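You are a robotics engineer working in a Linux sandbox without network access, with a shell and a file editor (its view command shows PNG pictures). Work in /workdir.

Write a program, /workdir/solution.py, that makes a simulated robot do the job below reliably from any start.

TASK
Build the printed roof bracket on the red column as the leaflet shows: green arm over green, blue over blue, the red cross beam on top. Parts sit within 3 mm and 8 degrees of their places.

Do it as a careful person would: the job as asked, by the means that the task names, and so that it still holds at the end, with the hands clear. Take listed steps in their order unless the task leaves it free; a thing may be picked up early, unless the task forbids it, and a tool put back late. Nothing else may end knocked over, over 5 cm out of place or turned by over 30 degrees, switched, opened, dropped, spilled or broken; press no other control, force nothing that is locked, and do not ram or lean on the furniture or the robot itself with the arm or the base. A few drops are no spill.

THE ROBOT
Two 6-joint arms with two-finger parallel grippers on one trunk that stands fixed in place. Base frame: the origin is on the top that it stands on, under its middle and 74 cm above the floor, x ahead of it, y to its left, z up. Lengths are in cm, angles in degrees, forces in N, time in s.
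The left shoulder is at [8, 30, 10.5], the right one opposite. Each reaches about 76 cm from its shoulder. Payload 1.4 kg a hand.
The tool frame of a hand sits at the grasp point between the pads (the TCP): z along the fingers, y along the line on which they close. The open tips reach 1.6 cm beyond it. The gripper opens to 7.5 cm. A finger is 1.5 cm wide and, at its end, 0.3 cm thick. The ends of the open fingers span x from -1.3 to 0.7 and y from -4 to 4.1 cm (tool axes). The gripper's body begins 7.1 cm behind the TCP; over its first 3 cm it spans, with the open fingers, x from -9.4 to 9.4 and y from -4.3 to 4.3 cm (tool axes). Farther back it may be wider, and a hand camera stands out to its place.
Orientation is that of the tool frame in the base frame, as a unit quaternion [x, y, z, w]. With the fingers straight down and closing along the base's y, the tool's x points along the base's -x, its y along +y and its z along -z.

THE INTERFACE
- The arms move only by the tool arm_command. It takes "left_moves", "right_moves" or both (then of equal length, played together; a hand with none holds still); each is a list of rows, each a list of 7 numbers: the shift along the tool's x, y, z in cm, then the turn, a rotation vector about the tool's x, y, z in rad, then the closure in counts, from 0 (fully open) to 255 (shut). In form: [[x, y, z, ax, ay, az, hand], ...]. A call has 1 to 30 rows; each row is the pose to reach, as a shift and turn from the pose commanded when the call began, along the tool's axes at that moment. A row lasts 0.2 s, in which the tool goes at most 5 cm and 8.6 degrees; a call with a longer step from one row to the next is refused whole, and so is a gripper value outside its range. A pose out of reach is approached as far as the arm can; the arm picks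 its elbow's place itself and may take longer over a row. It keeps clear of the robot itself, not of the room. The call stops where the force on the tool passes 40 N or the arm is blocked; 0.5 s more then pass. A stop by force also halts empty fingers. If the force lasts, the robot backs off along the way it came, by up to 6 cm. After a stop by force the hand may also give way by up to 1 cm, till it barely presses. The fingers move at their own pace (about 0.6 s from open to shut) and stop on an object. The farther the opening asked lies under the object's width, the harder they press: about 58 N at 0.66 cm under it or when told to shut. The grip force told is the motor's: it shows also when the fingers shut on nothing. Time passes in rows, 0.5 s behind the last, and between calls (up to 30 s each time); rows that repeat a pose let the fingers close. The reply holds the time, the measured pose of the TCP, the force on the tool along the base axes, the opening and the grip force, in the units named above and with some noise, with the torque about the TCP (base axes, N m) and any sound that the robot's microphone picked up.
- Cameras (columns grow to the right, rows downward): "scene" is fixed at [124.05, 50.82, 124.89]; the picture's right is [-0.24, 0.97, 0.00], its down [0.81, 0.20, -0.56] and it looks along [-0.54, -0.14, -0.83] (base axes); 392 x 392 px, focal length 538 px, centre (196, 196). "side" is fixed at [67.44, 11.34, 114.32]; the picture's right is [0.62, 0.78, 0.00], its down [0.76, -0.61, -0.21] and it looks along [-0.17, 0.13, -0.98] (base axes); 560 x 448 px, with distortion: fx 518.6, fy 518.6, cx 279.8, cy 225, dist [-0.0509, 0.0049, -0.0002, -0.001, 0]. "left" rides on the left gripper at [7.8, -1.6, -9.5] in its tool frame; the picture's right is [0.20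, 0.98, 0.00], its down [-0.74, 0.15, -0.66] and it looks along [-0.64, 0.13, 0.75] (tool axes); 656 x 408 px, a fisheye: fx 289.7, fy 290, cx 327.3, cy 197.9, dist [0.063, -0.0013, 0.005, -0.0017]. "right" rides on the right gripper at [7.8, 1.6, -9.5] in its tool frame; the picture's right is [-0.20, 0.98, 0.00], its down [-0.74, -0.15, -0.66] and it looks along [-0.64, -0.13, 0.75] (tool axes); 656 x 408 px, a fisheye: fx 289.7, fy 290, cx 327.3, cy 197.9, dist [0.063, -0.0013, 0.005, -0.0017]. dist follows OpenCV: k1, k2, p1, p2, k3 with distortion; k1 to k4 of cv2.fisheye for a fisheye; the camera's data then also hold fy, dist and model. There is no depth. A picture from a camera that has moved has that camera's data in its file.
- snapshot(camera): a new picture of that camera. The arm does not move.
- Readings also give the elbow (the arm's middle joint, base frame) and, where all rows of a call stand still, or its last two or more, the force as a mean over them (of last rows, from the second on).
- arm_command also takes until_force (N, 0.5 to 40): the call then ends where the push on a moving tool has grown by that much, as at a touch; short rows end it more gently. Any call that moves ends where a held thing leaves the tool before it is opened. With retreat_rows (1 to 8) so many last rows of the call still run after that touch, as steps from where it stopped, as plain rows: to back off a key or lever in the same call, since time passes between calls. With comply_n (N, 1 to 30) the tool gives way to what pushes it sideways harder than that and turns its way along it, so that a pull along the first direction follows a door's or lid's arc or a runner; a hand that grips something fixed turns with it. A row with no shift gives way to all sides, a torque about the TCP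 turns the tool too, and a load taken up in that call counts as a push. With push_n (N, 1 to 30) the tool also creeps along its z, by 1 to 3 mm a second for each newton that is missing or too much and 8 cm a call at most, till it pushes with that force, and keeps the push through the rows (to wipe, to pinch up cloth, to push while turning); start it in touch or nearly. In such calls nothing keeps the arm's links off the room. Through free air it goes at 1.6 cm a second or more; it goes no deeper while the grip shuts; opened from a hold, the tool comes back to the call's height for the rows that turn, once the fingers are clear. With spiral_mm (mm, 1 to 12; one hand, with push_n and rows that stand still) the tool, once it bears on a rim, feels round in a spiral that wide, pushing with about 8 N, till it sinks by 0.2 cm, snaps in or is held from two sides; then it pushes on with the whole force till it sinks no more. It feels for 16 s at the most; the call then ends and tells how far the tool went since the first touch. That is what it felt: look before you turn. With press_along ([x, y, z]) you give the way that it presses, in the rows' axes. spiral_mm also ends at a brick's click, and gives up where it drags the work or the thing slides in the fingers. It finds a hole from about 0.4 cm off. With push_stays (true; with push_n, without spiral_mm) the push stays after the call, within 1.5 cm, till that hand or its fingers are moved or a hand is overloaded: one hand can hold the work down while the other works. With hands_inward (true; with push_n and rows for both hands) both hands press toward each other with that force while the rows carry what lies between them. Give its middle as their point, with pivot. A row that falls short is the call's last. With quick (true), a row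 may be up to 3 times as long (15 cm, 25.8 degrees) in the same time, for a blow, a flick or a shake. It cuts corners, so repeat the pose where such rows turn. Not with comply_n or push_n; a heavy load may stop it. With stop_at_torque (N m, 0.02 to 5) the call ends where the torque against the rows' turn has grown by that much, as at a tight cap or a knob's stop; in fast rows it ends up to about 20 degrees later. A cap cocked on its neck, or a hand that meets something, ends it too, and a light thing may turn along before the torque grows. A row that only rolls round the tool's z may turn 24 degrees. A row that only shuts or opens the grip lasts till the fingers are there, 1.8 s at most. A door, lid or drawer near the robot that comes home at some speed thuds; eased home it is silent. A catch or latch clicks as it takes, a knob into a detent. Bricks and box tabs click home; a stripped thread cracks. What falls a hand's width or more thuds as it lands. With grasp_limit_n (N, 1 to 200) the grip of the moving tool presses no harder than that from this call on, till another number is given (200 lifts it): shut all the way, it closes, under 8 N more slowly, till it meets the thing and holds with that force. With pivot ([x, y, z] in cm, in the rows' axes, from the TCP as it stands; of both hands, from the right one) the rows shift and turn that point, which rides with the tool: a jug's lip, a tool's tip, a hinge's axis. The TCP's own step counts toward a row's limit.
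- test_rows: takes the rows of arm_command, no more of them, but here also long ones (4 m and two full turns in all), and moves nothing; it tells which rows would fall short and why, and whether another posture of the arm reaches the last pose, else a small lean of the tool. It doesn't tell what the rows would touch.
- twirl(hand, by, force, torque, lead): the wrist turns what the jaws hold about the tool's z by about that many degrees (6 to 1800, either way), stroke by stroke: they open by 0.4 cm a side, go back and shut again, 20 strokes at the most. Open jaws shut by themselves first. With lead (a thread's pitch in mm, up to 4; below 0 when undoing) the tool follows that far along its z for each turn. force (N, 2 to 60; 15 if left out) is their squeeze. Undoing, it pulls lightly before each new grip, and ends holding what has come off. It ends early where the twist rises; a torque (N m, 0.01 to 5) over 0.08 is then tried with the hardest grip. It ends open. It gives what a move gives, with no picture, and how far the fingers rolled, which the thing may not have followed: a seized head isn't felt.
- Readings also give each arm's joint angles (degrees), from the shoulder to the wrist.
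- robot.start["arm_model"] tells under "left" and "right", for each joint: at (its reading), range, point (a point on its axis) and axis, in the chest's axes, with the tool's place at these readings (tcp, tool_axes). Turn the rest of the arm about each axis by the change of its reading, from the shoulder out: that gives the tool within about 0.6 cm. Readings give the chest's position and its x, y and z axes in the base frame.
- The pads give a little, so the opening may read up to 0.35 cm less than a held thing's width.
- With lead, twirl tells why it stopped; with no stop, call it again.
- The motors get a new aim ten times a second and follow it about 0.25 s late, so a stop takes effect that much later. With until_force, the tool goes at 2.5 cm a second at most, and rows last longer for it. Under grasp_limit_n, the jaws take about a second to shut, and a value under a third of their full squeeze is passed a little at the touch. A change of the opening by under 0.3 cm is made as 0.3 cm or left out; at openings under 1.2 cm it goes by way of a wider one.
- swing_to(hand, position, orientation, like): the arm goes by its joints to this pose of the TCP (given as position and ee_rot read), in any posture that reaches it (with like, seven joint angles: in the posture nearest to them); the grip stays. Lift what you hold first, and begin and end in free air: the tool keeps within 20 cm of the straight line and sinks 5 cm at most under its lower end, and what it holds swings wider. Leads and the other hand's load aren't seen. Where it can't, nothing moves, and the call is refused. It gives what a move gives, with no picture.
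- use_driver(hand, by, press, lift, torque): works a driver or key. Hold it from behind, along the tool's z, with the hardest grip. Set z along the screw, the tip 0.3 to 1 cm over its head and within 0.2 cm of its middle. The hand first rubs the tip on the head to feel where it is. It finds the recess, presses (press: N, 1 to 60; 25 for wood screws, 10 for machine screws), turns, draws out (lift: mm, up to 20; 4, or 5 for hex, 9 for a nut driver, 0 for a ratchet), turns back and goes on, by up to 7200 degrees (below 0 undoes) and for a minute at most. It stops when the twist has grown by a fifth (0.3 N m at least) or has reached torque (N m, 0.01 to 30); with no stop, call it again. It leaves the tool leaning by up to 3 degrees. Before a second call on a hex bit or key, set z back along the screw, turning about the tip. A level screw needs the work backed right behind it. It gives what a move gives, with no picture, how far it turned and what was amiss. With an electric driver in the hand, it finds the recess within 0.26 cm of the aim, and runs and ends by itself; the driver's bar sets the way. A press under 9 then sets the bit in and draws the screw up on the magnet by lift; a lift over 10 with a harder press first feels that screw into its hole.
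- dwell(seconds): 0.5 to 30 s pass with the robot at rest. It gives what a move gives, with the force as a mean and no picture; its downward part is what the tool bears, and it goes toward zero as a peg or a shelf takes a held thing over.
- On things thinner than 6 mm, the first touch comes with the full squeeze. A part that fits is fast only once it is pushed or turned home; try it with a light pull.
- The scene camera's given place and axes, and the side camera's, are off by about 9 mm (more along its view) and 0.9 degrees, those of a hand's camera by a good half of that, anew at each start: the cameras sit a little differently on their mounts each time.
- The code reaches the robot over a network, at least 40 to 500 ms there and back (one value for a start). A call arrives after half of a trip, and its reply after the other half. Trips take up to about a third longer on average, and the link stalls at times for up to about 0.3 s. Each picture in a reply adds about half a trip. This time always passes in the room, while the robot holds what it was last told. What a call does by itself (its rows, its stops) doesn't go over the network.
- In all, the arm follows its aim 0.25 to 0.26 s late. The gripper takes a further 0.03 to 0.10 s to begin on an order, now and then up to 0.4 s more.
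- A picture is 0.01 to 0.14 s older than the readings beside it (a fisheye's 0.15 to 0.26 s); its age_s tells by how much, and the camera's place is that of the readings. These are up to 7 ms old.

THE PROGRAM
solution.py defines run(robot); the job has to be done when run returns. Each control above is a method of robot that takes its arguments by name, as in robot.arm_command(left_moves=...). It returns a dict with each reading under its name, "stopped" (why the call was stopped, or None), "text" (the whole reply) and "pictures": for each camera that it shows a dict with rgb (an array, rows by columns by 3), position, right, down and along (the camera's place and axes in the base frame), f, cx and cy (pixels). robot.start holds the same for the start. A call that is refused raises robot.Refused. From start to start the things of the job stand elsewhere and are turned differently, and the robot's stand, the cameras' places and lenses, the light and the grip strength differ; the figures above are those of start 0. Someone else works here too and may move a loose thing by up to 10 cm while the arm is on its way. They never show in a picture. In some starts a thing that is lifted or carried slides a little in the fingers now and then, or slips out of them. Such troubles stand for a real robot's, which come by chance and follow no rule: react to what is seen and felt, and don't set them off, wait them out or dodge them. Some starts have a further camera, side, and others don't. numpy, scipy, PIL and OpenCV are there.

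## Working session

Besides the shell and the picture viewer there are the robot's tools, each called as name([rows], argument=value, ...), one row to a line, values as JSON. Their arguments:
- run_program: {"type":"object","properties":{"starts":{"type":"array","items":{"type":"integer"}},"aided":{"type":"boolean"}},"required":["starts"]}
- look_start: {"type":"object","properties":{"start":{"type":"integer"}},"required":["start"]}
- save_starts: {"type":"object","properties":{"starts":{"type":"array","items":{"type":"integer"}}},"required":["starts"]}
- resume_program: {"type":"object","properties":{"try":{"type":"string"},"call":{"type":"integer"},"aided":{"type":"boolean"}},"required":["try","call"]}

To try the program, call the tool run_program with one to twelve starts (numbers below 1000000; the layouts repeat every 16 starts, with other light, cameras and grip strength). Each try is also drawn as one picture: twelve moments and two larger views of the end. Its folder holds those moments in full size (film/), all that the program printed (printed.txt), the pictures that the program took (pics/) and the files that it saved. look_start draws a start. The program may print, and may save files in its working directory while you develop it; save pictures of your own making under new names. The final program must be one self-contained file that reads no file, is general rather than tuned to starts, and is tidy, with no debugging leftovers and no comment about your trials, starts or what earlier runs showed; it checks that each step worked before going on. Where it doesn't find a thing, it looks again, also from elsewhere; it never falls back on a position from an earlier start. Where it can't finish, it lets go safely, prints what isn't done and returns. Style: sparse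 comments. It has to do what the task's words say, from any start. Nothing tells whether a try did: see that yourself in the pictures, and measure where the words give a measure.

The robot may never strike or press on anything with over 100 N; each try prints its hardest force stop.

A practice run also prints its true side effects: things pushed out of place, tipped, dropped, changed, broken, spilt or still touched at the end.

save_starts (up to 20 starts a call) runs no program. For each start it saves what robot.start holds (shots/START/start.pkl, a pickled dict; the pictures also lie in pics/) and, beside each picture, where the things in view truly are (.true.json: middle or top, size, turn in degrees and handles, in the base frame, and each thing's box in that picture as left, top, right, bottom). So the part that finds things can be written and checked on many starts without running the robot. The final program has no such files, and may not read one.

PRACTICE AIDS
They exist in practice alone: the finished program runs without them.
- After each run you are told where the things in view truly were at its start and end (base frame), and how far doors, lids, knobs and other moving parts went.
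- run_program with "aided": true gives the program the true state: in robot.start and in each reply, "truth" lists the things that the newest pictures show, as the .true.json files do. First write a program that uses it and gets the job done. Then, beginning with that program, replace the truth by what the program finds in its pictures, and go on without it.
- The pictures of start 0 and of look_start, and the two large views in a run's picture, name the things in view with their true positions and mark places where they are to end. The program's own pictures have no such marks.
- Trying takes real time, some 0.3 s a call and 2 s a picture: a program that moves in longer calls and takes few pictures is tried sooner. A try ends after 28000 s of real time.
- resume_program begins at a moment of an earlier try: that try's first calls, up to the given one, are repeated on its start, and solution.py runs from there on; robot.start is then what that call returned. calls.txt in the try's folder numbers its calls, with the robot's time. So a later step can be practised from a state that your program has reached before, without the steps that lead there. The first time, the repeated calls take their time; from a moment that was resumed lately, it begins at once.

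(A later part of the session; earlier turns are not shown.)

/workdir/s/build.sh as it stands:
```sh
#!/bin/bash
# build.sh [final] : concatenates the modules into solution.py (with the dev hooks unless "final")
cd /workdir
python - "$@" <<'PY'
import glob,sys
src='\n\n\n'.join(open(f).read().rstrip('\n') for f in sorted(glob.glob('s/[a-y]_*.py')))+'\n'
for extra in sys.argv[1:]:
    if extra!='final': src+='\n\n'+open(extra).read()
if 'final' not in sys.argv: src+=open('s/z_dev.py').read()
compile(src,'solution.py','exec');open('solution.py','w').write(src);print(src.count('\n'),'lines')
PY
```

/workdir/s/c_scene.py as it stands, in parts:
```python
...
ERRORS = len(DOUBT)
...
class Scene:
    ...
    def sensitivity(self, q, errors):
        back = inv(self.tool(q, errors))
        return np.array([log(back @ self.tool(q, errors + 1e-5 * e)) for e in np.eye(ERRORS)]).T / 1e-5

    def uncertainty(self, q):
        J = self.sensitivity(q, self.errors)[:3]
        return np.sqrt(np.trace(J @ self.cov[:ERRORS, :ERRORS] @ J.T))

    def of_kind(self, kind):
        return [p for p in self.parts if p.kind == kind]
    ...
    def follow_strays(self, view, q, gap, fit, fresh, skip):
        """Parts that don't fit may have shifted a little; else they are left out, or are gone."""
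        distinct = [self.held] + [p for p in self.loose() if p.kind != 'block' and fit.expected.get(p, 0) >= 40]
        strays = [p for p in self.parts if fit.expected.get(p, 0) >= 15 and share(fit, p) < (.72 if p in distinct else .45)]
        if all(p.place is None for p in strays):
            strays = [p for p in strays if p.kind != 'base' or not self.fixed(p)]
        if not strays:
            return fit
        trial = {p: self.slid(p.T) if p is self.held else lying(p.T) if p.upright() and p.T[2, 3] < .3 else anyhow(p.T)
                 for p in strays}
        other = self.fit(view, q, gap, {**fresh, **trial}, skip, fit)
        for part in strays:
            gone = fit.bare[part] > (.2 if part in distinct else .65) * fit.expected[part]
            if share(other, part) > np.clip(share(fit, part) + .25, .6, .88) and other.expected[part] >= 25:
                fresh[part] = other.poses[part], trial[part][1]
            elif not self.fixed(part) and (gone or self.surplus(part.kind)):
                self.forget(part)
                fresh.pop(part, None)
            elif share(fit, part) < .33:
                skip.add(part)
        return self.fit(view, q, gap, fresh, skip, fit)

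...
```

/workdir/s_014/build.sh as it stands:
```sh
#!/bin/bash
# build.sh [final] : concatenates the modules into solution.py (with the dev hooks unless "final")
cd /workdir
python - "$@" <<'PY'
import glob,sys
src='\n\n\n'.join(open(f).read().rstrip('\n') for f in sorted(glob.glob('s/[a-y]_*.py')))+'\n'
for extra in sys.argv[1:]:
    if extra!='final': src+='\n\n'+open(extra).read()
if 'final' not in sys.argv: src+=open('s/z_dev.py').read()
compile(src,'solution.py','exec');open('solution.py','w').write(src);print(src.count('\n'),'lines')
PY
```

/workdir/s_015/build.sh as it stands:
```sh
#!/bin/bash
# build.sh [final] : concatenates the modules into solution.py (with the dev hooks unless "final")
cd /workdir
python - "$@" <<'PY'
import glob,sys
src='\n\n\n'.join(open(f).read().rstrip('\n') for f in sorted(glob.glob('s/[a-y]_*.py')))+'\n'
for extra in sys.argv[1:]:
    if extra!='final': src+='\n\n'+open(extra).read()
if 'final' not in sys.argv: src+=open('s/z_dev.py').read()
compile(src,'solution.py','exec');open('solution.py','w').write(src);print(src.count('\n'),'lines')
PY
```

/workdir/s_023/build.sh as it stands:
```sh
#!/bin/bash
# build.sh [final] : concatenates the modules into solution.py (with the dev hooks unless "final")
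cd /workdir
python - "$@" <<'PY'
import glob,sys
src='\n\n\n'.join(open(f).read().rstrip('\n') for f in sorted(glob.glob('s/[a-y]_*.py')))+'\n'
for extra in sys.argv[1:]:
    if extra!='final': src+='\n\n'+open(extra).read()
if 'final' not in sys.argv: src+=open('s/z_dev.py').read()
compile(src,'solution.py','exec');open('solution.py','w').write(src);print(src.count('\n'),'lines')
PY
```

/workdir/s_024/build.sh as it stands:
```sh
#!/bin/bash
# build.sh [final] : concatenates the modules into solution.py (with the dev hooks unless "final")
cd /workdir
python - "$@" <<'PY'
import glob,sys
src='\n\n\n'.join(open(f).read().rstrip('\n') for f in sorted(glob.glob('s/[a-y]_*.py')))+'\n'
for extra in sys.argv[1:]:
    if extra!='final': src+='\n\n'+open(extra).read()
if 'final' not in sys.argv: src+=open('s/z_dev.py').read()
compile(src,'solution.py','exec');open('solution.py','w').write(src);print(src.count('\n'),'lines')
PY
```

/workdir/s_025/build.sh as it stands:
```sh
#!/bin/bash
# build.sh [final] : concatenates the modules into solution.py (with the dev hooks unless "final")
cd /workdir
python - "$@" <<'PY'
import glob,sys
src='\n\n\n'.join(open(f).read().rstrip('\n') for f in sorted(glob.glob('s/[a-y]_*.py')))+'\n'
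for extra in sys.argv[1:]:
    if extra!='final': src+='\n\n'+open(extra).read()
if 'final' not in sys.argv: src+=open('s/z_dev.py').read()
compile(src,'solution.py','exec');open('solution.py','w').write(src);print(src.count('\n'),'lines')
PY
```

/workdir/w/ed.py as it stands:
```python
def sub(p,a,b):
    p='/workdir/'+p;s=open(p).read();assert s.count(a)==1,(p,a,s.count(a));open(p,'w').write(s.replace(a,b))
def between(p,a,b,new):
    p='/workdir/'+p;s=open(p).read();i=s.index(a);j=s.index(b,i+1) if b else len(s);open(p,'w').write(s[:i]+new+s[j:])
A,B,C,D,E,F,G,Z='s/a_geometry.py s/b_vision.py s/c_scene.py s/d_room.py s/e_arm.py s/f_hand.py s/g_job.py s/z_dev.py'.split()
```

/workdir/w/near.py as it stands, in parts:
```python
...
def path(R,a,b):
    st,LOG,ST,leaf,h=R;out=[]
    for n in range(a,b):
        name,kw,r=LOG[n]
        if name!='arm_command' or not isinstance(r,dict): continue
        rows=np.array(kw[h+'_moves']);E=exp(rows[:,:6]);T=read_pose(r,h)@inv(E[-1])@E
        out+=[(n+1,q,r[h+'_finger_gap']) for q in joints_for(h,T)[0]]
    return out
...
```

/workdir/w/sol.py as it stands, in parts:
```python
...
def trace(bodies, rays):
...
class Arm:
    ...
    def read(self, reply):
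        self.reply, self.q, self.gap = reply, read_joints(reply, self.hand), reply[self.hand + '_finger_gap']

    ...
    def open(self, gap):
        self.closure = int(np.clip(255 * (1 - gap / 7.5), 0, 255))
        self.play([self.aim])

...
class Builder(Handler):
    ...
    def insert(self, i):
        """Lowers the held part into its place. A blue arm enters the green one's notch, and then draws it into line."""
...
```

```bash
cd /workdir && python - <<'EOF'
import sys; sys.path.insert(0,'w')
import os; os.chdir('w')
from ed import *
sub(C,"(.2 if part in distinct else .65)","(.12 if part in distinct else .65)")
sub(C,'''    def uncertainty(self, q):
        J = self.sensitivity(q, self.errors)[:3]
        return np.sqrt(np.trace(J @ self.cov[:ERRORS, :ERRORS] @ J.T))

''','')
EOF
grep -n uncertainty s/*.py w/*.py | head; cat s/z_dev.py | head -90
python - <<'EOF'
import re,glob,ast
src='\n'.join(open(f).read() for f in sorted(glob.glob('/workdir/s/[a-y]_*.py')))
t=ast.parse(src)
names=set()
for n in ast.walk(t):
    if isinstance(n,(ast.FunctionDef,ast.ClassDef)): names.add(n.name)
    if isinstance(n,ast.Name) and isinstance(n.ctx,ast.Store): names.add(n.id)
    if isinstance(n,ast.Attribute) and isinstance(n.ctx,ast.Store): names.add(n.attr)
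for n in sorted(names):
    c=len(re.findall(r'\b'+re.escape(n)+r'\b',src))
    if c<2: print('unused',n)
EOF
```

```text
w/sol.py:730:    def uncertainty(self, q):


# ---------------------------------------------------------------- DEV
import pickle, time, traceback
np.set_printoptions(precision=2, suppress=True, linewidth=190)
_LOG, _TXT, _T = [], open('dev.txt', 'w'), [0.]
def dev(*a):
    print('%4d %6.1f' % (len(_LOG), _T[0]), *a, file=_TXT, flush=True)
class _Rec:
    def __init__(s, robot):
        s.r, s.start, s.Refused = robot, robot.start, robot.Refused
    def __getattr__(s, name):
        def call(**kw):
            try:
                r = getattr(s.r, name)(**kw)
            except s.r.Refused as e:
                _LOG.append((name, kw, e.args)); dev('REFUSED', name, e); raise
            _T[0] = r.get('time_s', _T[0])
            k = dict(r)
            if k.get('pictures'):
                k['pictures'] = {c: {**p, 'rgb': cv2.imencode('.png', p['rgb'])[1]} for c, p in k['pictures'].items()}
            _LOG.append((name, kw, k))
            if r.get('stopped') or r.get('sound') or r.get('sounds'): dev('STOPPED', r.get('stopped'), r.get('sound'), r.get('sounds'))
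            return r
        return call
def _wrap(cls, name, before=None, after=None):
    f = getattr(cls, name)
    def g(self, *a, **k):
        if before: before(self, *a, **k)
        r = f(self, *a, **k)
        if after: after(self, r, *a, **k)
        return r
    setattr(cls, name, g)
def _mm(e): return '[%s]' % ' '.join('%.1f' % x for x in e / np.array([.1, .1, .1, DEG, DEG, DEG]))
def _short(k): return 'P' if k == 'base' else ''.join(w[0] for w in k.split()[:2]).upper()
_STATES = []
def _looked(s, r, **k):
    sc = s.scene
    _STATES.append((len(_LOG), s.arm.q, s.arm.gap, sc.errors.copy(), [(p.kind, p.T, p.place, p is sc.held) for p in sc.parts]))
    odd = ['%s%s:%.2f/%d' % (_short(p.kind), '' if p.place is None else p.place, *v) for p, v in s.seen.items() if v[1] >= 15 and v[0] < .7]
    h = sc.held
    dev('  look n=%d' % len(sc.parts), 'held %.2f/%d %s' % (*s.seen[h], _mm(log(h.T @ inv(getattr(s, '_held0', h.T))))) if h else '', *odd)
def _fault(s, p):
    n = s.nominal(p.place)
    return _mm(log(inv(n) @ nearest_twin(p.kind, p.T, n)))
def _filled(s, r, i):
    if i in s.built():
        p = s.built()[i]
        dev('PLACED', i, p.kind, _fault(s, p), 'goal', _mm(log(inv(s.nominal(i)) @ s.goal(i))), s.seen.get(p))
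def _picked(s, r, part, *a):
    s._held0 = part.T; dev('  gap', s.arm.gap)
_wrap(Handler, 'look', after=_looked)
_wrap(Handler, 'pick', lambda s, p, g, *a: dev('PICK', *a, p.kind, p.T[:3, 3], 'grasp', g[:3, 3], 'lean %.0f' % (np.arcsin(-(p.T @ g)[2, 0]) / DEG), s.scene.joints_for(p.T @ g)[0] // DEG), _picked)
_wrap(Handler, 'bring', lambda s, goal, *a, **k: dev('PUT', goal()[:3, 3], 'tilt %.0f' % (np.arccos(min(1, goal()[2, 2])) / DEG)))
_wrap(Handler, 'glide', after=lambda s, r, T, *a, **k: dev('    glide', _mm(np.r_[(s.tool() - T)[:3, 3], log(s.tool() @ inv(T))[3:]])))
_wrap(Handler, 'home_in', after=lambda s, r, T, *a: dev('    home %.2f' % (10 * r), _mm(np.r_[(s.tool() - T)[:3, 3], log(s.tool() @ inv(T))[3:]])))
_wrap(Arm, 'travel', after=lambda s, r, legs: dev('    travel', len(legs), 'free %.1f' % min(f.min() for q, f in legs), (s.q - s.wanted) / DEG))
_wrap(Handler, 'tipped', after=lambda s, r: dev('    tipped %.2f' % r))
_wrap(Handler, 'wiggle', after=lambda s, r, f: dev('WIGGLE', s.scene.held.kind, _mm(np.r_[(s.tool() @ s.scene.held.T - f)[:3, 3], 0, 0, 0])))
_wrap(Handler, 'drag', lambda s, p, c, pull: dev('DRAG', p.kind, p.T[:3, 3], 'r %.1f' % norm(p.T[:2, 3] - FOOT[s.arm.hand][:2]), pull, s.scene.joints_for(c)[0] // DEG, 'yaw %.0f' % ((heading(p.T) - np.arctan2(pull[1], pull[0])) / DEG % 180)))
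_wrap(Handler, 'sweep', lambda s, p, g, T, E, st: dev('SWEEP', 'arc %.0f slope %.0f' % (heading(inv(T) @ E) / DEG, np.arccos(min(1, T[2, 2])) / DEG), p.kind, p.T[:3, 3], 'r %.1f' % norm(p.T[:2, 3] - FOOT[s.arm.hand][:2]), st, s.scene.joints_for(T @ g)[0] // DEG), lambda s, r, p, *a: dev('SWEPT', p in s.scene.parts, s.seen.get(p), p.T[:3, 3], 'r %.1f' % norm(p.T[:2, 3] - FOOT[s.arm.hand][:2])))
_wrap(Scene, 'adopt', after=lambda s, r, kind, *a: dev('ADOPT', r, kind, s.parts[-1].centre(), 'up', s.parts[-1].T[2, :3]))
_wrap(Handler, 'expect', after=lambda s, r, p, T: dev('EXPECT', p.kind, p in s.scene.parts, s.seen.get(p), p.centre() - T[:3, 3]))
_wrap(Lookout, 'gone', after=lambda s, r, *a: r and dev('GONE', *[(p.kind, p.centre()) for p in r]))
_wrap(Scene, 'weigh_rivals', after=lambda s, r, v, q, g, fit, *a: [dev('FLIP', p.T[:3, 3], p.place, p.lead) for p in s.parts if misfit(p.kind, r.poses[p], fit.poses[p])[1] > 1 and len(_LOG) > 31])
_wrap(Builder, 'search', lambda s: dev('SEARCH', s.scene.missing()))
_wrap(Builder, 'audit', after=lambda s, r: dev('AUDIT', *['%d%s' % (p.place, _fault(s, p)) for p in s.faults()]))
_wrap(Builder, 'fill', after=_filled)
_wrap(Builder, '__init__', after=lambda s, r, *a: globals().update(_B=s))
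_wrap(Setback, '__init__', lambda s, *a: dev('SETBACK', *a))
_run = run
def run(robot):
    t = time.process_time(), time.time()
    try:
        _run(_Rec(robot))
    except BaseException:
        dev(traceback.format_exc()); print(traceback.format_exc()[-400:])
    finally:
        print('calls', len(_LOG), 'looks', len(_STATES), 'sim %.0f cpu %.0f real %.0f' % (_T[0], time.process_time() - t[0], time.time() - t[1]))
        pickle.dump((robot.start, _LOG, _STATES, _B.scene.leaflet, _B.arm.hand), open('log.pkl', 'wb'))
        if _B.scene.of_kind('base'):
            for i, p in sorted(_B.built().items()): dev('END', i, p.kind, _fault(_B, p))
unused run
```

```bash
cd /workdir && cp -r s s_026 && s/build.sh
```

```text
2547 lines
```

run_program(starts=[57,58,59,60,61,62,63,64,65,72], aided=true)

```text
start 57: the program ran to its end; ended at 1408 s after 801 calls; force stops 0; side effects: none; picture: runs/026_start57/film.png
truly, at the start (base frame, cm): column base middle [48.1, 30.7, 4.1], turned 40.0 degrees; cap block middle [15.2, 6.0, 1.5], turned 108.0 degrees; short green arm middle [28.8, 31.0, 1.6], turned -130.0 degrees; short blue arm middle [16.2, 22.0, 1.6], turned -147.0 degrees; bearing block middle [50.5, 5.6, 1.1], turned -130.0 degrees; bearing block middle [26.7, -3.6, 1.1], turned -51.0 degrees; bearing block middle [43.9, -1.5, 1.1], turned -61.0 degrees; bearing block middle [37.4, -3.1, 1.1], turned -180.0 degrees; long green arm middle [25.8, 19.4, 1.6], turned 45.0 degrees; long blue arm middle [32.1, 9.8, 1.6], turned -171.0 degrees; bearing block middle [55.2, 19.6, 1.1], turned 9.0 degrees; bearing block middle [43.0, 15.8, 1.1], turned -132.0 degrees; bearing block middle [69.9, 25.9, 1.1], turned -162.0 degrees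; bearing block middle [81.0, 38.5, 1.1], turned -174.0 degrees; cross beam middle [63.4, 50.3, 1.0], turned -28.0 degrees; leaflet middle [28.6, 54.3, 13.3], turned 50.0 degrees
truly, at the end (base frame, cm): column base middle [45.5, 38.6, 4.1], turned 34.0 degrees; cap block middle [45.5, 38.6, 8.7], turned -56.0 degrees; short green arm middle [45.6, 38.6, 10.6], turned -147.0 degrees; short blue arm middle [45.6, 38.6, 10.6], turned 124.0 degrees; bearing block middle [40.7, 46.0, 16.0], turned -56.0 degrees; bearing block middle [49.6, 41.2, 12.5], turned 34.0 degrees; bearing block middle [50.5, 31.3, 16.0], turned -56.0 degrees; bearing block middle [53.0, 43.5, 16.0], turned -146.0 degrees; long green arm middle [45.7, 38.6, 14.1], turned 34.0 degrees; long blue arm middle [45.6, 38.6, 14.1], turned 124.0 degrees; bearing block middle [38.3, 33.7, 16.0], turned 34.0 degrees; bearing block middle [41.6, 35.9, 12.5], turned -147.0 degrees; bearing block middle [48.2, 34.6, 12.5], turned 124.0 degrees; bearing block middle [42.9, 42.6, 12.5], turned -56.0 degrees; cross beam middle [45.6, 38.5, 17.2], turned -146.0 degrees; leaflet middle [28.6, 54.3, 13.3], turned 50.0 degrees
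the short blue arm does not go in
the short blue arm does not go in
the short blue arm does not go in
the bracket stands
calls 801 looks 136 sim 1408 cpu 378 real 2203

start 58: the program ran to its end; ended at 983 s after 575 calls; force stops 0; side effects: none; picture: runs/026_start58/film.png
truly, at the start (base frame, cm): column base middle [47.6, -33.8, 4.1], turned -142.0 degrees; cap block middle [2.0, -15.3, 1.5], turned 150.0 degrees; short green arm middle [29.3, -41.5, 1.6], turned -35.0 degrees; short blue arm middle [24.9, -31.7, 1.6], turned 35.0 degrees; bearing block middle [23.3, -46.5, 1.1], turned -150.0 degrees; bearing block middle [33.7, -37.8, 1.1], turned 4.0 degrees; bearing block middle [52.5, -48.8, 1.1], turned 173.0 degrees; bearing block middle [33.6, -59.6, 1.1], turned 34.0 degrees; long green arm middle [34.4, -13.4, 1.6], turned -36.0 degrees; long blue arm middle [18.1, -14.2, 1.6], turned -73.0 degrees; bearing block middle [15.1, -33.4, 1.1], turned 36.0 degrees; bearing block middle [41.2, -52.4, 1.1], turned 10.0 degrees; bearing block middle [33.0, -51.9, 1.1], turned 168.0 degrees; bearing block middle [43.4, -66.2, 1.1], turned -102.0 degrees; cross beam middle [66.2, -63.1, 1.0], turned 68.0 degrees
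truly, at the end (base frame, cm): column base middle [47.6, -33.8, 4.1], turned -142.0 degrees; cap block middle [47.6, -33.8, 8.7], turned 129.0 degrees; short green arm middle [47.6, -33.8, 10.6], turned 38.0 degrees; short blue arm middle [47.6, -33.9, 10.6], turned -52.0 degrees; bearing block middle [44.7, -30.1, 12.5], turned 128.0 degrees; bearing block middle [50.6, -37.6, 12.5], turned 128.0 degrees; bearing block middle [43.9, -36.8, 12.5], turned -141.0 degrees; bearing block middle [51.4, -30.9, 12.5], turned 38.0 degrees; long green arm middle [47.7, -33.9, 14.1], turned 38.0 degrees; long blue arm middle [47.7, -33.9, 14.1], turned 128.0 degrees; bearing block middle [40.7, -39.3, 16.0], turned 38.0 degrees; bearing block middle [42.2, -27.0, 16.0], turned -52.0 degrees; bearing block middle [54.6, -28.4, 16.0], turned -142.0 degrees; bearing block middle [53.1, -40.8, 16.0], turned -52.0 degrees; cross beam middle [47.6, -33.9, 17.2], turned 128.0 degrees; leaflet middle [61.3, -14.0, 13.3], turned -50.0 degrees
the block does not go in
right hand out of reach, approached as far as the arm can
the bracket stands
calls 575 looks 98 sim 983 cpu 90 real 1500

start 59: the program ran to its end; ended at 2491 s after 1267 calls; force stops 0; side effects: dg long blue is still touched; picture: runs/026_start59/film.png
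truly, at the start (base frame, cm): column base middle [35.7, -30.5, 4.1], turned -38.0 degrees; cap block middle [15.6, -32.1, 1.5], turned 138.0 degrees; short green arm middle [42.7, -18.8, 1.6], turned -64.0 degrees; short blue arm middle [2.5, -17.8, 1.6], turned -141.0 degrees; bearing block middle [12.0, -15.4, 1.1], turned -142.0 degrees; bearing block middle [21.3, -40.6, 1.1], turned -120.0 degrees; bearing block middle [28.4, -39.5, 1.1], turned -43.0 degrees; bearing block middle [19.3, -20.0, 1.1], turned -79.0 degrees; long green arm middle [29.4, -5.7, 1.6], turned -41.0 degrees; long blue arm middle [22.6, -15.6, 1.6], turned -45.0 degrees; bearing block middle [30.7, -54.0, 1.1], turned 103.0 degrees; bearing block middle [42.6, -62.7, 1.1], turned 135.0 degrees; bearing block middle [25.2, -44.3, 1.1], turned 28.0 degrees; bearing block middle [47.1, -70.5, 1.1], turned -174.0 degrees; cross beam middle [51.6, -45.3, 1.0], turned 0.0 degrees; leaflet middle [49.0, -3.8, 13.3], turned -46.0 degrees
truly, at the end (base frame, cm): column base middle [35.7, -30.5, 4.1], turned -38.0 degrees; cap block middle [35.7, -30.5, 8.7], turned 52.0 degrees; short green arm middle [35.7, -30.5, 10.6], turned -128.0 degrees; short blue arm middle [35.8, -30.5, 10.6], turned 142.0 degrees; bearing block middle [39.5, -33.5, 12.5], turned 142.0 degrees; bearing block middle [21.3, -40.6, 1.1], turned -120.0 degrees; bearing block middle [32.0, -27.6, 12.5], turned -38.0 degrees; bearing block middle [38.0, -33.6, 3.6], turned 133.0 degrees; long green arm middle [36.9, -31.4, 13.2], turned -128.0 degrees; long blue arm middle [35.4, -30.3, 18.6], turned -38.0 degrees; bearing block middle [50.7, -22.0, 1.1], turned -157.0 degrees; bearing block middle [42.6, -62.7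, 1.1], turned 135.0 degrees; bearing block middle [25.2, -44.3, 1.1], turned 28.0 degrees; bearing block middle [47.1, -70.5, 1.1], turned -174.0 degrees; cross beam middle [51.6, -45.3, 1.0], turned 0.0 degrees; leaflet middle [49.0, -3.8, 13.3], turned -46.0 degrees
right hand out of reach, approached as far as the arm can
the short blue arm does not show where it was
the long blue arm does not go in
the long blue arm does not go in
stopped in row 10 (right hand): the held thing left the tool; the commanded pose is now the measured one
the long blue arm slipped out of the fingers
right hand out of reach, approached as far as the arm can
the long blue arm does not go in
the long blue arm does not go in
the long blue arm does not go in
the long blue arm cannot be put there as it is held
no place to set the long blue arm down
the long blue arm cannot be put there as it is held
no place to set the long blue arm down
the long blue arm cannot be put there as it is held
no place to set the long blue arm down
the long blue arm cannot be put there as it is held
no place to set the long blue arm down
the long blue arm cannot be put there as it is held
no place to set the long blue arm down
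the long blue arm cannot be put there as it is held
no place to set the long blue arm down
the long blue arm cannot be put there as it is held
no place to set the long blue arm down
the long blue arm cannot be put there as it is held
no place to set the long blue arm down
the long blue arm cannot be put there as it is held
no place to set the long blue arm down
the long blue arm cannot be put there as it is held
giving up: too many setbacks
the hand could not be taken clear
not built in: long blue arm, block, block, block, block, cross beam
not seated well: long green arm, block
calls 1267 looks 221 sim 2491 cpu 289 real 3278

start 60: the program ran to its end; ended at 1055 s after 668 calls; force stops 0; side effects: none; picture: runs/026_start60/film.png
truly, at the start (base frame, cm): column base middle [46.8, 33.9, 4.1], turned 40.0 degrees; cap block middle [24.8, 5.9, 1.5], turned 131.0 degrees; short green arm middle [30.5, -5.2, 1.6], turned 15.0 degrees; short blue arm middle [34.1, 15.8, 1.6], turned -134.0 degrees; bearing block middle [45.3, 9.7, 1.1], turned 162.0 degrees; bearing block middle [39.8, 6.6, 1.1], turned 60.0 degrees; bearing block middle [51.2, 12.0, 1.1], turned 166.0 degrees; bearing block middle [56.5, 17.4, 1.1], turned -17.0 degrees; long green arm middle [20.7, 25.5, 1.6], turned 66.0 degrees; long blue arm middle [30.9, 21.3, 1.6], turned 47.0 degrees; bearing block middle [43.9, 18.3, 1.1], turned 125.0 degrees; bearing block middle [62.7, 27.9, 1.1], turned -170.0 degrees; bearing block middle [50.4, 18.9, 1.1], turned 40.0 degrees; bearing block middle [72.4, 35.7, 1.1], turned -42.0 degrees; cross beam middle [59.4, 51.6, 1.0], turned 90.0 degrees; leaflet middle [24.8, 55.9, 13.3], turned 41.0 degrees
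truly, at the end (base frame, cm): column base middle [46.8, 33.9, 4.1], turned 40.0 degrees; cap block middle [46.8, 33.9, 8.7], turned -50.0 degrees; short green arm middle [46.9, 33.9, 10.6], turned 40.0 degrees; short blue arm middle [46.9, 33.8, 10.6], turned 130.0 degrees; bearing block middle [49.9, 30.2, 12.5], turned 130.0 degrees; bearing block middle [50.6, 36.9, 12.5], turned -141.0 degrees; bearing block middle [52.5, 27.1, 16.0], turned -51.0 degrees; bearing block middle [40.1, 28.3, 16.0], turned 39.0 degrees; long green arm middle [46.9, 33.9, 14.1], turned 39.0 degrees; long blue arm middle [46.9, 33.9, 14.1], turned -51.0 degrees; bearing block middle [43.2, 30.8, 12.5], turned -140.0 degrees; bearing block middle [41.3, 40.7, 16.0], turned 129.0 degrees; bearing block middle [53.7, 39.5, 16.0], turned 39.0 degrees; bearing block middle [43.8, 37.6, 12.5], turned 129.0 degrees; cross beam middle [46.9, 33.8, 17.2], turned 129.0 degrees; leaflet middle [24.8, 55.9, 13.3], turned 41.0 degrees
the block does not go in
the bracket stands
calls 668 looks 113 sim 1055 cpu 143 real 1616

start 61: the program ran to its end; ended at 911 s after 575 calls; force stops 0; side effects: none; picture: runs/026_start61/film.png
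truly, at the start (base frame, cm): column base middle [40.9, -43.1, 4.1], turned -49.0 degrees; cap block middle [27.2, -47.9, 1.5], turned 80.0 degrees; short green arm middle [15.5, -11.4, 1.6], turned 20.0 degrees; short blue arm middle [24.7, -33.5, 1.6], turned -46.0 degrees; bearing block middle [17.0, -26.7, 1.1], turned 131.0 degrees; bearing block middle [18.3, -37.5, 1.1], turned -89.0 degrees; bearing block middle [43.7, -11.7, 1.1], turned 27.0 degrees; bearing block middle [44.9, -26.9, 1.1], turned -140.0 degrees; long green arm middle [23.9, -26.9, 1.6], turned -45.0 degrees; long blue arm middle [30.8, -24.0, 1.6], turned -38.0 degrees; bearing block middle [50.4, -66.7, 1.1], turned -15.0 degrees; bearing block middle [56.0, -73.0, 1.1], turned 158.0 degrees; bearing block middle [45.3, -58.0, 1.1], turned 150.0 degrees; bearing block middle [37.6, -60.0, 1.1], turned 14.0 degrees; cross beam middle [62.7, -51.6, 1.0], turned 47.0 degrees
truly, at the end (base frame, cm): column base middle [40.9, -43.1, 4.1], turned -49.0 degrees; cap block middle [40.9, -43.1, 8.7], turned 131.0 degrees; short green arm middle [40.9, -43.1, 10.6], turned 41.0 degrees; short blue arm middle [40.9, -43.1, 10.6], turned -49.0 degrees; bearing block middle [37.3, -46.3, 12.5], turned 41.0 degrees; bearing block middle [34.3, -48.9, 16.0], turned -139.0 degrees; bearing block middle [37.7, -39.5, 12.5], turned -49.0 degrees; bearing block middle [44.6, -39.9, 12.5], turned -139.0 degrees; long green arm middle [41.0, -43.1, 14.1], turned 41.0 degrees; long blue arm middle [41.0, -43.1, 14.1], turned -49.0 degrees; bearing block middle [47.6, -37.3, 16.0], turned 41.0 degrees; bearing block middle [35.2, -36.5, 16.0], turned 131.0 degrees; bearing block middle [44.0, -46.7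, 12.5], turned 131.0 degrees; bearing block middle [46.7, -49.8, 16.0], turned -49.0 degrees; cross beam middle [40.9, -43.1, 17.2], turned 41.0 degrees; leaflet middle [72.0, -27.0, 13.3], turned -49.0 degrees
no room for the fingers at the block
the bracket stands
calls 575 looks 106 sim 910 cpu 135 real 1415

start 62: the program ran to its end; ended at 1408 s after 769 calls; force stops 0; side effects: none; picture: runs/026_start62/film.png
truly, at the start (base frame, cm): column base middle [45.6, 26.9, 4.1], turned 48.0 degrees; cap block middle [15.6, -4.4, 1.5], turned 103.0 degrees; short green arm middle [30.7, 13.3, 1.6], turned -152.0 degrees; short blue arm middle [46.5, 7.8, 1.6], turned 141.0 degrees; bearing block middle [34.8, 3.3, 1.1], turned -132.0 degrees; bearing block middle [19.4, 3.8, 1.1], turned -112.0 degrees; bearing block middle [37.3, -3.3, 1.1], turned 152.0 degrees; bearing block middle [56.5, 8.1, 1.1], turned -75.0 degrees; long green arm middle [23.1, 23.5, 1.6], turned 50.0 degrees; long blue arm middle [25.6, 19.5, 1.6], turned 45.0 degrees; bearing block middle [67.9, 25.0, 1.1], turned 163.0 degrees; bearing block middle [65.4, 18.9, 1.1], turned -26.0 degrees; bearing block middle [52.0, 15.4, 1.1], turned 73.0 degrees; bearing block middle [79.5, 36.6, 1.1], turned -41.0 degrees; cross beam middle [60.3, 44.6, 1.0], turned 91.0 degrees; leaflet middle [31.1, 53.5, 13.3], turned 46.0 degrees
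truly, at the end (base frame, cm): column base middle [45.6, 26.9, 4.1], turned 48.0 degrees; cap block middle [45.6, 26.9, 8.7], turned -131.0 degrees; short green arm middle [45.6, 26.9, 10.6], turned -132.0 degrees; short blue arm middle [45.6, 26.8, 10.6], turned 138.0 degrees; bearing block middle [49.2, 23.6, 12.5], turned -42.0 degrees; bearing block middle [42.4, 23.3, 12.5], turned -132.0 degrees; bearing block middle [52.2, 21.0, 16.0], turned -42.0 degrees; bearing block middle [39.0, 32.7, 16.0], turned -42.0 degrees; long green arm middle [45.6, 26.9, 14.1], turned 48.0 degrees; long blue arm middle [45.6, 26.9, 14.1], turned -42.0 degrees; bearing block middle [48.8, 30.4, 12.5], turned -132.0 degrees; bearing block middle [51.4, 33.5, 16.0], turned -132.0 degrees; bearing block middle [42.1, 30.0, 12.5], turned -42.0 degrees; bearing block middle [39.8, 20.4, 16.0], turned 48.0 degrees; cross beam middle [45.6, 26.9, 17.2], turned 138.0 degrees; leaflet middle [31.1, 53.5, 13.3], turned 46.0 degrees
the long blue arm does not go in
the bracket stands
calls 769 looks 137 sim 1408 cpu 170 real 2000

start 63: the simulator could not run this start; take another

start 64: the program ran to its end; ended at 1217 s after 635 calls; force stops 0; side effects: none; picture: runs/026_start64/film.png
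truly, at the start (base frame, cm): column base middle [45.7, 35.3, 4.1], turned 47.0 degrees; cap block middle [27.4, -5.2, 1.5], turned -67.0 degrees; short green arm middle [42.2, 10.0, 1.6], turned 160.0 degrees; short blue arm middle [55.7, 22.5, 1.6], turned 134.0 degrees; bearing block middle [22.0, 7.1, 1.1], turned -74.0 degrees; bearing block middle [34.0, 7.7, 1.1], turned -26.0 degrees; bearing block middle [47.1, 21.4, 1.1], turned -22.0 degrees; bearing block middle [30.7, 33.3, 1.1], turned -31.0 degrees; long green arm middle [19.4, 22.6, 1.6], turned 25.0 degrees; long blue arm middle [32.1, 19.0, 1.6], turned 59.0 degrees; bearing block middle [57.2, 27.9, 1.1], turned -170.0 degrees; bearing block middle [33.8, 44.2, 1.1], turned 157.0 degrees; bearing block middle [74.4, 36.8, 1.1], turned 119.0 degrees; bearing block middle [71.3, 32.4, 1.1], turned 58.0 degrees; cross beam middle [61.1, 51.3, 1.0], turned 85.0 degrees; leaflet middle [27.0, 60.3, 13.3], turned 46.0 degrees
truly, at the end (base frame, cm): column base middle [45.7, 35.3, 4.1], turned 47.0 degrees; cap block middle [45.7, 35.3, 8.7], turned 46.0 degrees; short green arm middle [45.7, 35.3, 10.6], turned -133.0 degrees; short blue arm middle [45.7, 35.3, 10.6], turned 137.0 degrees; bearing block middle [52.1, 29.2, 16.0], turned -43.0 degrees; bearing block middle [42.5, 31.8, 12.5], turned 47.0 degrees; bearing block middle [49.0, 38.8, 12.5], turned 47.0 degrees; bearing block middle [42.2, 38.5, 12.5], turned -43.0 degrees; long green arm middle [45.7, 35.3, 14.1], turned 47.0 degrees; long blue arm middle [45.7, 35.3, 14.1], turned -43.0 degrees; bearing block middle [39.3, 41.3, 16.0], turned -43.0 degrees; bearing block middle [51.8, 41.7, 16.0], turned -133.0 degrees; bearing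 block middle [49.2, 32.0, 12.5], turned 137.0 degrees; bearing block middle [39.7, 28.9, 16.0], turned 47.0 degrees; cross beam middle [45.7, 35.2, 17.2], turned 137.0 degrees; leaflet middle [27.0, 60.3, 13.3], turned 46.0 degrees
the long blue arm does not go in
the bracket stands
calls 635 looks 114 sim 1217 cpu 132 real 1749

start 65: the program ran to its end; ended at 1136 s after 708 calls; force stops 0; side effects: none; picture: runs/026_start65/film.png
truly, at the start (base frame, cm): column base middle [44.8, 28.0, 4.1], turned 48.0 degrees; cap block middle [21.2, -3.0, 1.5], turned 172.0 degrees; short green arm middle [36.7, 10.6, 1.6], turned -144.0 degrees; short blue arm middle [44.3, 5.4, 1.6], turned 24.0 degrees; bearing block middle [31.5, 0.6, 1.1], turned -105.0 degrees; bearing block middle [58.6, 10.9, 1.1], turned 137.0 degrees; bearing block middle [50.8, 2.0, 1.1], turned -176.0 degrees; bearing block middle [37.6, 41.2, 1.1], turned -94.0 degrees; long green arm middle [26.9, 14.7, 1.6], turned -132.0 degrees; long blue arm middle [25.9, 27.7, 1.6], turned 46.0 degrees; bearing block middle [57.5, 19.7, 1.1], turned 138.0 degrees; bearing block middle [63.6, 21.2, 1.1], turned -38.0 degrees; bearing block middle [50.3, 13.2, 1.1], turned 141.0 degrees; bearing block middle [75.0, 29.9, 1.1], turned -57.0 degrees; cross beam middle [61.5, 46.6, 1.0], turned 95.0 degrees; leaflet middle [27.1, 54.7, 13.3], turned 41.0 degrees
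truly, at the end (base frame, cm): column base middle [44.8, 28.0, 4.1], turned 48.0 degrees; cap block middle [44.8, 27.9, 8.7], turned -132.0 degrees; short green arm middle [44.9, 28.0, 10.6], turned -132.0 degrees; short blue arm middle [44.9, 27.9, 10.6], turned -42.0 degrees; bearing block middle [41.6, 24.4, 12.5], turned 48.0 degrees; bearing block middle [38.3, 33.9, 16.0], turned 138.0 degrees; bearing block middle [50.7, 34.5, 16.0], turned -132.0 degrees; bearing block middle [48.4, 24.7, 12.5], turned 138.0 degrees; long green arm middle [44.8, 28.0, 14.1], turned 48.0 degrees; long blue arm middle [44.8, 28.0, 14.1], turned -42.0 degrees; bearing block middle [48.0, 31.5, 12.5], turned -132.0 degrees; bearing block middle [39.0, 21.5, 16.0], turned 48.0 degrees; bearing block middle [51.3, 22.1, 16.0], turned 138.0 degrees; bearing block middle [41.3, 31.1, 12.5], turned -42.0 degrees; cross beam middle [44.8, 27.9, 17.2], turned 48.0 degrees; leaflet middle [27.1, 54.7, 13.3], turned 41.0 degrees
the block does not show where it was
stopped in row 6 (left hand): the held thing left the tool; the commanded pose is now the measured one
the cross beam slipped out of the fingers
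stopped in row 15 (left hand): the held thing left the tool; the commanded pose is now the measured one
the block slipped out of the fingers
the bracket stands
calls 708 looks 135 sim 1136 cpu 159 real 1662

start 72: the program ran to its end; ended at 1262 s after 642 calls; force stops 0; side effects: none; picture: runs/026_start72/film.png
truly, at the start (base frame, cm): column base middle [45.3, 28.1, 4.1], turned 40.0 degrees; cap block middle [17.8, 0.7, 1.5], turned -75.0 degrees; short green arm middle [29.8, -8.1, 1.6], turned 120.0 degrees; short blue arm middle [40.5, 6.4, 1.6], turned 47.0 degrees; bearing block middle [30.8, 25.0, 1.1], turned 73.0 degrees; bearing block middle [34.4, -2.4, 1.1], turned 96.0 degrees; bearing block middle [44.8, 2.0, 1.1], turned 88.0 degrees; bearing block middle [34.7, 7.4, 1.1], turned -115.0 degrees; long green arm middle [16.4, 17.8, 1.6], turned 69.0 degrees; long blue arm middle [31.7, 14.2, 1.6], turned 45.0 degrees; bearing block middle [49.6, 13.2, 1.1], turned -144.0 degrees; bearing block middle [74.3, 36.3, 1.1], turned 124.0 degrees; bearing block middle [55.0, 11.2, 1.1], turned 31.0 degrees; bearing block middle [64.5, 23.8, 1.1], turned 97.0 degrees; cross beam middle [61.9, 49.9, 1.0], turned 48.0 degrees; leaflet middle [28.2, 52.8, 13.3], turned 47.0 degrees
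truly, at the end (base frame, cm): column base middle [45.3, 28.1, 4.1], turned 40.0 degrees; cap block middle [45.3, 28.1, 8.7], turned 40.0 degrees; short green arm middle [45.3, 28.1, 10.6], turned -140.0 degrees; short blue arm middle [45.3, 28.1, 10.6], turned -50.0 degrees; bearing block middle [42.2, 31.8, 12.5], turned -50.0 degrees; bearing block middle [52.1, 33.8, 16.0], turned 40.0 degrees; bearing block middle [41.6, 25.0, 12.5], turned -140.0 degrees; bearing block middle [48.9, 31.2, 12.5], turned -140.0 degrees; long green arm middle [45.4, 28.2, 14.1], turned -140.0 degrees; long blue arm middle [45.3, 28.1, 14.1], turned -50.0 degrees; bearing block middle [39.7, 34.8, 16.0], turned 130.0 degrees; bearing block middle [51.0, 21.4, 16.0], turned 130.0 degrees; bearing block middle [38.6, 22.5, 16.0], turned 40.0 degrees; bearing block middle [48.4, 24.5, 12.5], turned 130.0 degrees; cross beam middle [45.2, 28.1, 17.2], turned 40.0 degrees; leaflet middle [28.2, 52.8, 13.3], turned 47.0 degrees
the bracket stands
calls 642 looks 113 sim 1261 cpu 181 real 1829
```

```bash
cd /workdir && cat w/ev.sh && cd w && bash ev.sh 026/59 0 900 200 | tail -90
```

```text
# ev.sh run/start [from to] : main events
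f=/workdir/runs/${1/\//_start}/dev.txt
grep -v "glide\|travel\|home\|gap\|tipped 0\|  look n=[0-9]* [^h]\|look n=[0-9]* $" $f | awk -v a=${2:-0} -v b=${3:-99999} '$1>=a && $1<=b && $1+0==$1' | sed 's/  */ /g' | cut -c1-${4:-130} | awk '{k=$0;sub(/^ ?[0-9]+ [0-9.]+/,"",k)} k!=p{print} {p=k}'
 348 714.1 look n=15 held 1.00/16 [0.6 -1.5 -0.1 -0.5 -0.3 -0.5]
 356 734.0 WIGGLE long blue arm [4.7 -2.6 7.3 0.0 0.0 0.0]
 356 734.0 SETBACK the long blue arm does not go in
 357 736.3 PUT [ 36.12 -30.66 12.67] tilt 0
 360 738.1 look n=15 held 1.00/16 [0.5 -1.4 -0.3 -0.4 -0.1 -0.5]
 364 744.8 look n=15 held 1.00/17 [0.7 -1.4 -0.4 -0.5 -0.2 -0.4] B:0.67/33
 375 768.9 WIGGLE long blue arm [4.7 -2.3 6.8 0.0 0.0 0.0]
 375 768.9 SETBACK the long blue arm does not go in
 376 771.3 PUT [ 21.19 -12.46 0. ] tilt 0
 379 778.6 look n=15 held 1.00/18 [0.8 -1.3 -0.6 -0.5 -0.2 -0.3]
 386 793.1 PICK long blue arm [ 21.07 -12.8 0. ] grasp [ 9.57 -0. 2.12] lean 15 [ 28. -22. 145. 50. 14. 58.]
 398 815.4 STOPPED stopped in row 10 (right hand): the held thing left the tool; the commanded pose is now the measured one None None
 398 815.4 SETBACK stopped in row 10 (right hand): the held thing left the tool; the commanded pose is now the measured one
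 398 815.4 SEARCH ['long blue arm']
 412 857.1 ADOPT True long blue arm [ 21.01 -13.15 1.56] up [-0. -0. 1.]
 418 879.2 AUDIT
 418 879.2 PICK long blue arm [ 21. -13.2 0.01] grasp [-9.57 0. 2.42] lean 15 [ 26. -23. 145. 51. 14. 60.]
 432 909.6 PUT [ 36.19 -30.63 12.64] tilt 0
 435 916.5 look n=15 held 0.88/25 [-0.3 -0.3 -0.3 0.4 0.4 -0.5] B:0.63/30
 439 923.8 look n=15 held 0.85/26 [-0.2 -0.3 -0.4 0.3 0.6 -0.4]
 460 957.4 SETBACK right hand out of reach, approached as far as the arm can
 460 957.4 PICK long blue arm [ 34.28 -29.88 12.63] grasp [ 6.74 -0. 2.16] lean 32 [ 19. -18. 114. 67. -27. -51.]
 475 985.4 PUT [ 24.67 -18.88 0. ] tilt 0
 479 997.4 look n=15 held 0.00/99 [0.0 0.0 -0.0 -0.0 -0.0 0.0] B5:0.00/99 LB:0.00/99
 486 1012.0 PICK long blue arm [ 25.8 -15.43 -0. ] grasp [-3.57 0. 2.12] lean 15 [ 30. -9. 136. 43. 11. 42.]
 497 1034.7 PUT [ 37.76 -31.69 12.48] tilt 0
 500 1040.5 look n=15 held 0.98/82 [0.4 -0.2 -0.3 -0.0 -0.6 -0.0] B:0.70/23 B3:0.00/99
 504 1048.6 look n=15 held 1.00/82 [0.3 -0.2 -0.2 -0.0 -0.4 -0.0] B3:0.00/99 B5:0.66/41
 518 1076.7 WIGGLE long blue arm [2.6 -0.5 8.6 0.0 0.0 0.0]
 518 1076.7 SETBACK the long blue arm does not go in
 519 1079.0 PUT [ 37.13 -31.58 12.7 ] tilt 0
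 522 1080.9 look n=15 held 1.00/88 [0.5 -0.2 -0.4 0.1 -0.4 -0.1] B:0.65/23 B3:0.00/99 B5:0.48/27 SB2:0.50/20
 526 1089.1 look n=15 held 1.00/76 [0.3 -0.2 -0.1 0.2 -0.5 -0.3] B3:0.00/99 B5:0.58/48 SB2:0.40/20
 541 1119.1 WIGGLE long blue arm [1.4 -1.5 7.0 0.0 0.0 0.0]
 541 1119.1 SETBACK the long blue arm does not go in
 542 1121.5 PUT [ 25. -17.62 0. ] tilt 0
 545 1128.1 look n=15 held 0.99/107 [0.6 -0.2 -0.5 0.2 -0.2 -0.1]
 552 1142.4 PICK long green arm [ 37.2 -31.51 12.66] grasp [-8.8 1.19 3.36] lean 32 [-16. -15. 112. 53. -12. -18.]
 563 1166.7 PUT [18.41 -2.93 0.39] tilt 26
 566 1172.9 look n=15 held 0.91/236 [0.0 -0.1 0.3 0.2 0.4 -0.1] B3:0.00/99 B5:0.61/23 B4:0.33/24 SB2:0.68/22
 573 1187.9 EXPECT long green arm True (1.0, 69) [-1.18 0.04 1.55]
 573 1187.9 PICK block [ 39.95 -33.62 11.43] grasp [-0.57 0. 1.97] lean 15 [ -6. 11. 89. 68. -7. -30.]
 586 1214.4 PUT [ 34.18 -48.79 0. ] tilt 0
 589 1217.9 look n=15 held 1.00/70 [0.4 -0.3 -0.4 -0.5 -0.3 0.0]
 596 1232.0 PICK block [ 32.43 -27.74 11.78] grasp [ 0.57 -0. 1.72] lean 13 [ 4. -2. 103. 71. -9. -44.]
 610 1259.5 PUT [ 39.89 -33.6 11.46] tilt 0
 613 1261.8 look n=15 held 1.00/59 [0.7 -0.2 -0.0 -0.1 -0.1 -0.1] B:0.68/25 B3:0.00/99 B5:0.00/99
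 617 1269.8 look n=15 held 0.96/68 [0.6 -0.2 0.0 -0.0 0.1 -0.2] B3:0.00/99 B5:0.00/99
 632 1292.8 PLACED 6 block [0.4 -1.5 0.4 -0.8 -0.2 -1.4] goal [0.0 -1.3 0.4 -0.0 -0.0 -1.8] (1.0, 62)
 632 1292.8 PICK block [ 34.17 -48.8 0. ] grasp [-0.57 0. 1.97] lean 15 [-34. 15. 111. 40. 1. 7.]
 646 1320.7 PUT [ 32.51 -27.6 11.4 ] tilt 0
 649 1324.9 look n=15 held 1.00/55 [1.2 -0.2 0.5 0.0 -0.1 -0.3] B:0.57/37 B3:0.00/99 B5:0.00/99
 653 1333.1 look n=15 held 1.00/65 [1.1 -0.2 0.6 -0.0 -0.1 -0.1] B3:0.00/99
 668 1357.3 PLACED 4 block [-0.9 -0.4 0.3 0.9 0.1 -1.9] goal [-0.6 -0.7 0.2 0.0 0.0 -1.0] (1.0, 69)
 668 1357.3 PICK long green arm [17.98 -2.84 0. ] grasp [-2.14 0. 2.04] lean 22 [ 62. -3. 131. 31. 11. 24.]
 681 1386.3 PUT [ 36.5 -30.91 12.63] tilt 0
 684 1391.0 look n=15 held 0.93/107 [-1.7 -0.2 -1.2 -0.1 -0.1 -0.2]
 688 1398.4 look n=15 held 0.96/93 [-1.7 -0.3 -1.2 -0.2 -0.1 -0.1]
 697 1412.5 PLACED 7 long green arm [-7.2 0.9 1.6 1.7 2.5 -0.8] goal [-1.4 -2.0 1.6 -0.0 -0.0 0.6] (0.945054945054945, 91)
 697 1412.5 PICK long blue arm [ 24.88 -17.57 0.01] grasp [-9.57 0. 2.42] lean 15 [ 11. -23. 145. 51. 14. 60.]
 710 1440.6 PUT [ 36.18 -30.83 12.17] tilt 0
 713 1446.5 look n=15 held 1.00/21 [-0.8 -0.4 -1.3 -0.2 0.6 -0.1] B:0.67/15 B3:0.00/99
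 717 1455.2 look n=15 held 1.00/23 [-0.6 -0.3 -1.5 -0.2 0.7 -0.1] B:0.65/31 B3:0.00/99
 728 1479.7 WIGGLE long blue arm [0.6 -0.2 0.4 0.0 0.0 0.0]
 733 1486.6 PLACED 8 long blue arm [-1.5 0.1 0.2 0.6 0.7 -0.4] goal [-0.5 -0.4 -2.7 0.0 -0.0 -0.9] (1.0, 75)
 741 1514.1 AUDIT 8[-0.3 0.1 0.2 -0.3 0.1 -0.4]
 741 1514.1 PICK long blue arm [ 36.17 -30.64 12.63] grasp [-8.36 0. 1.74] lean 23 [ -8. 13. 85. 62. -11. -27.]
 754 1541.5 PUT [ 36.34 -30.63 12.12] tilt 0
 757 1543.5 look n=15 held 1.00/117 [0.3 -0.2 0.0 -0.3 0.3 0.2] B:0.58/26 B5:0.00/99
 761 1551.2 look n=15 held 0.98/107 [0.3 -0.3 -0.1 -0.3 0.3 0.2] B:0.57/28 B5:0.00/99
 773 1571.7 PLACED 8 long blue arm [-0.5 0.2 0.2 1.0 0.1 -0.9] goal [-0.8 -0.0 -3.2 0.0 0.0 -0.7] (1.0, 67)
 780 1588.2 AUDIT 8[-0.9 0.8 0.1 0.3 0.0 -0.7]
 780 1588.2 PICK long blue arm [ 36.16 -30.72 12.62] grasp [-8.36 0. 2.04] lean 23 [ -8. 14. 84. 63. -11. -28.]
 795 1617.1 PUT [ 36.31 -30.75 12.14] tilt 0
 798 1618.9 look n=15 held 0.98/118 [-0.2 -0.4 -0.4 -0.3 0.4 -0.1] B:0.69/26 B5:0.00/99
 802 1626.5 look n=15 held 0.97/113 [-0.0 -0.4 -0.5 -0.4 0.3 -0.2] B5:0.00/99
 816 1647.2 tipped -0.02
 822 1657.2 PLACED 8 long blue arm [-1.7 -0.0 0.1 0.4 -0.6 -0.5] goal [-0.9 0.2 -3.1 -0.0 -0.0 -0.4] (1.0, 63)
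 829 1675.3 AUDIT 8[-1.0 -0.1 -0.1 0.5 0.1 -0.1]
 829 1675.3 PICK long blue arm [ 36.23 -30.65 12.6 ] grasp [-8.3 0. 1.66] lean 30 [ -6. 8. 94. 53. -16. -27.]
 841 1700.4 PUT [ 36.33 -30.67 12.13] tilt 0
 844 1702.2 look n=15 held 0.98/127 [-0.4 -0.1 -0.1 0.0 0.0 0.4] B:0.61/28
 848 1709.8 look n=15 held 0.97/120 [-0.3 -0.2 -0.1 0.0 0.1 0.4] B:0.68/28 B5:0.00/99
 868 1740.7 PLACED 8 long blue arm [-0.5 0.4 -0.1 1.2 0.1 -0.1] goal [-0.8 0.2 -3.2 -0.0 -0.0 -0.3] (1.0, 61)
 875 1759.4 AUDIT 8[-0.8 0.5 0.1 0.9 0.0 0.0]
 875 1759.4 PICK long blue arm [ 36.18 -30.69 12.62] grasp [-8.36 0. 2.34] lean 23 [ -8. 14. 83. 64. -12. -27.]
 888 1785.5 PUT [ 36.31 -30.71 12.13] tilt 0
 891 1787.2 look n=15 held 1.00/114 [0.8 -0.2 0.3 -0.2 0.0 0.3] B:0.62/26
 895 1794.6 look n=15 held 0.99/113 [0.8 -0.2 0.2 -0.2 0.0 0.3] B5:0.00/99
 900 1803.1 tipped -0.03
```

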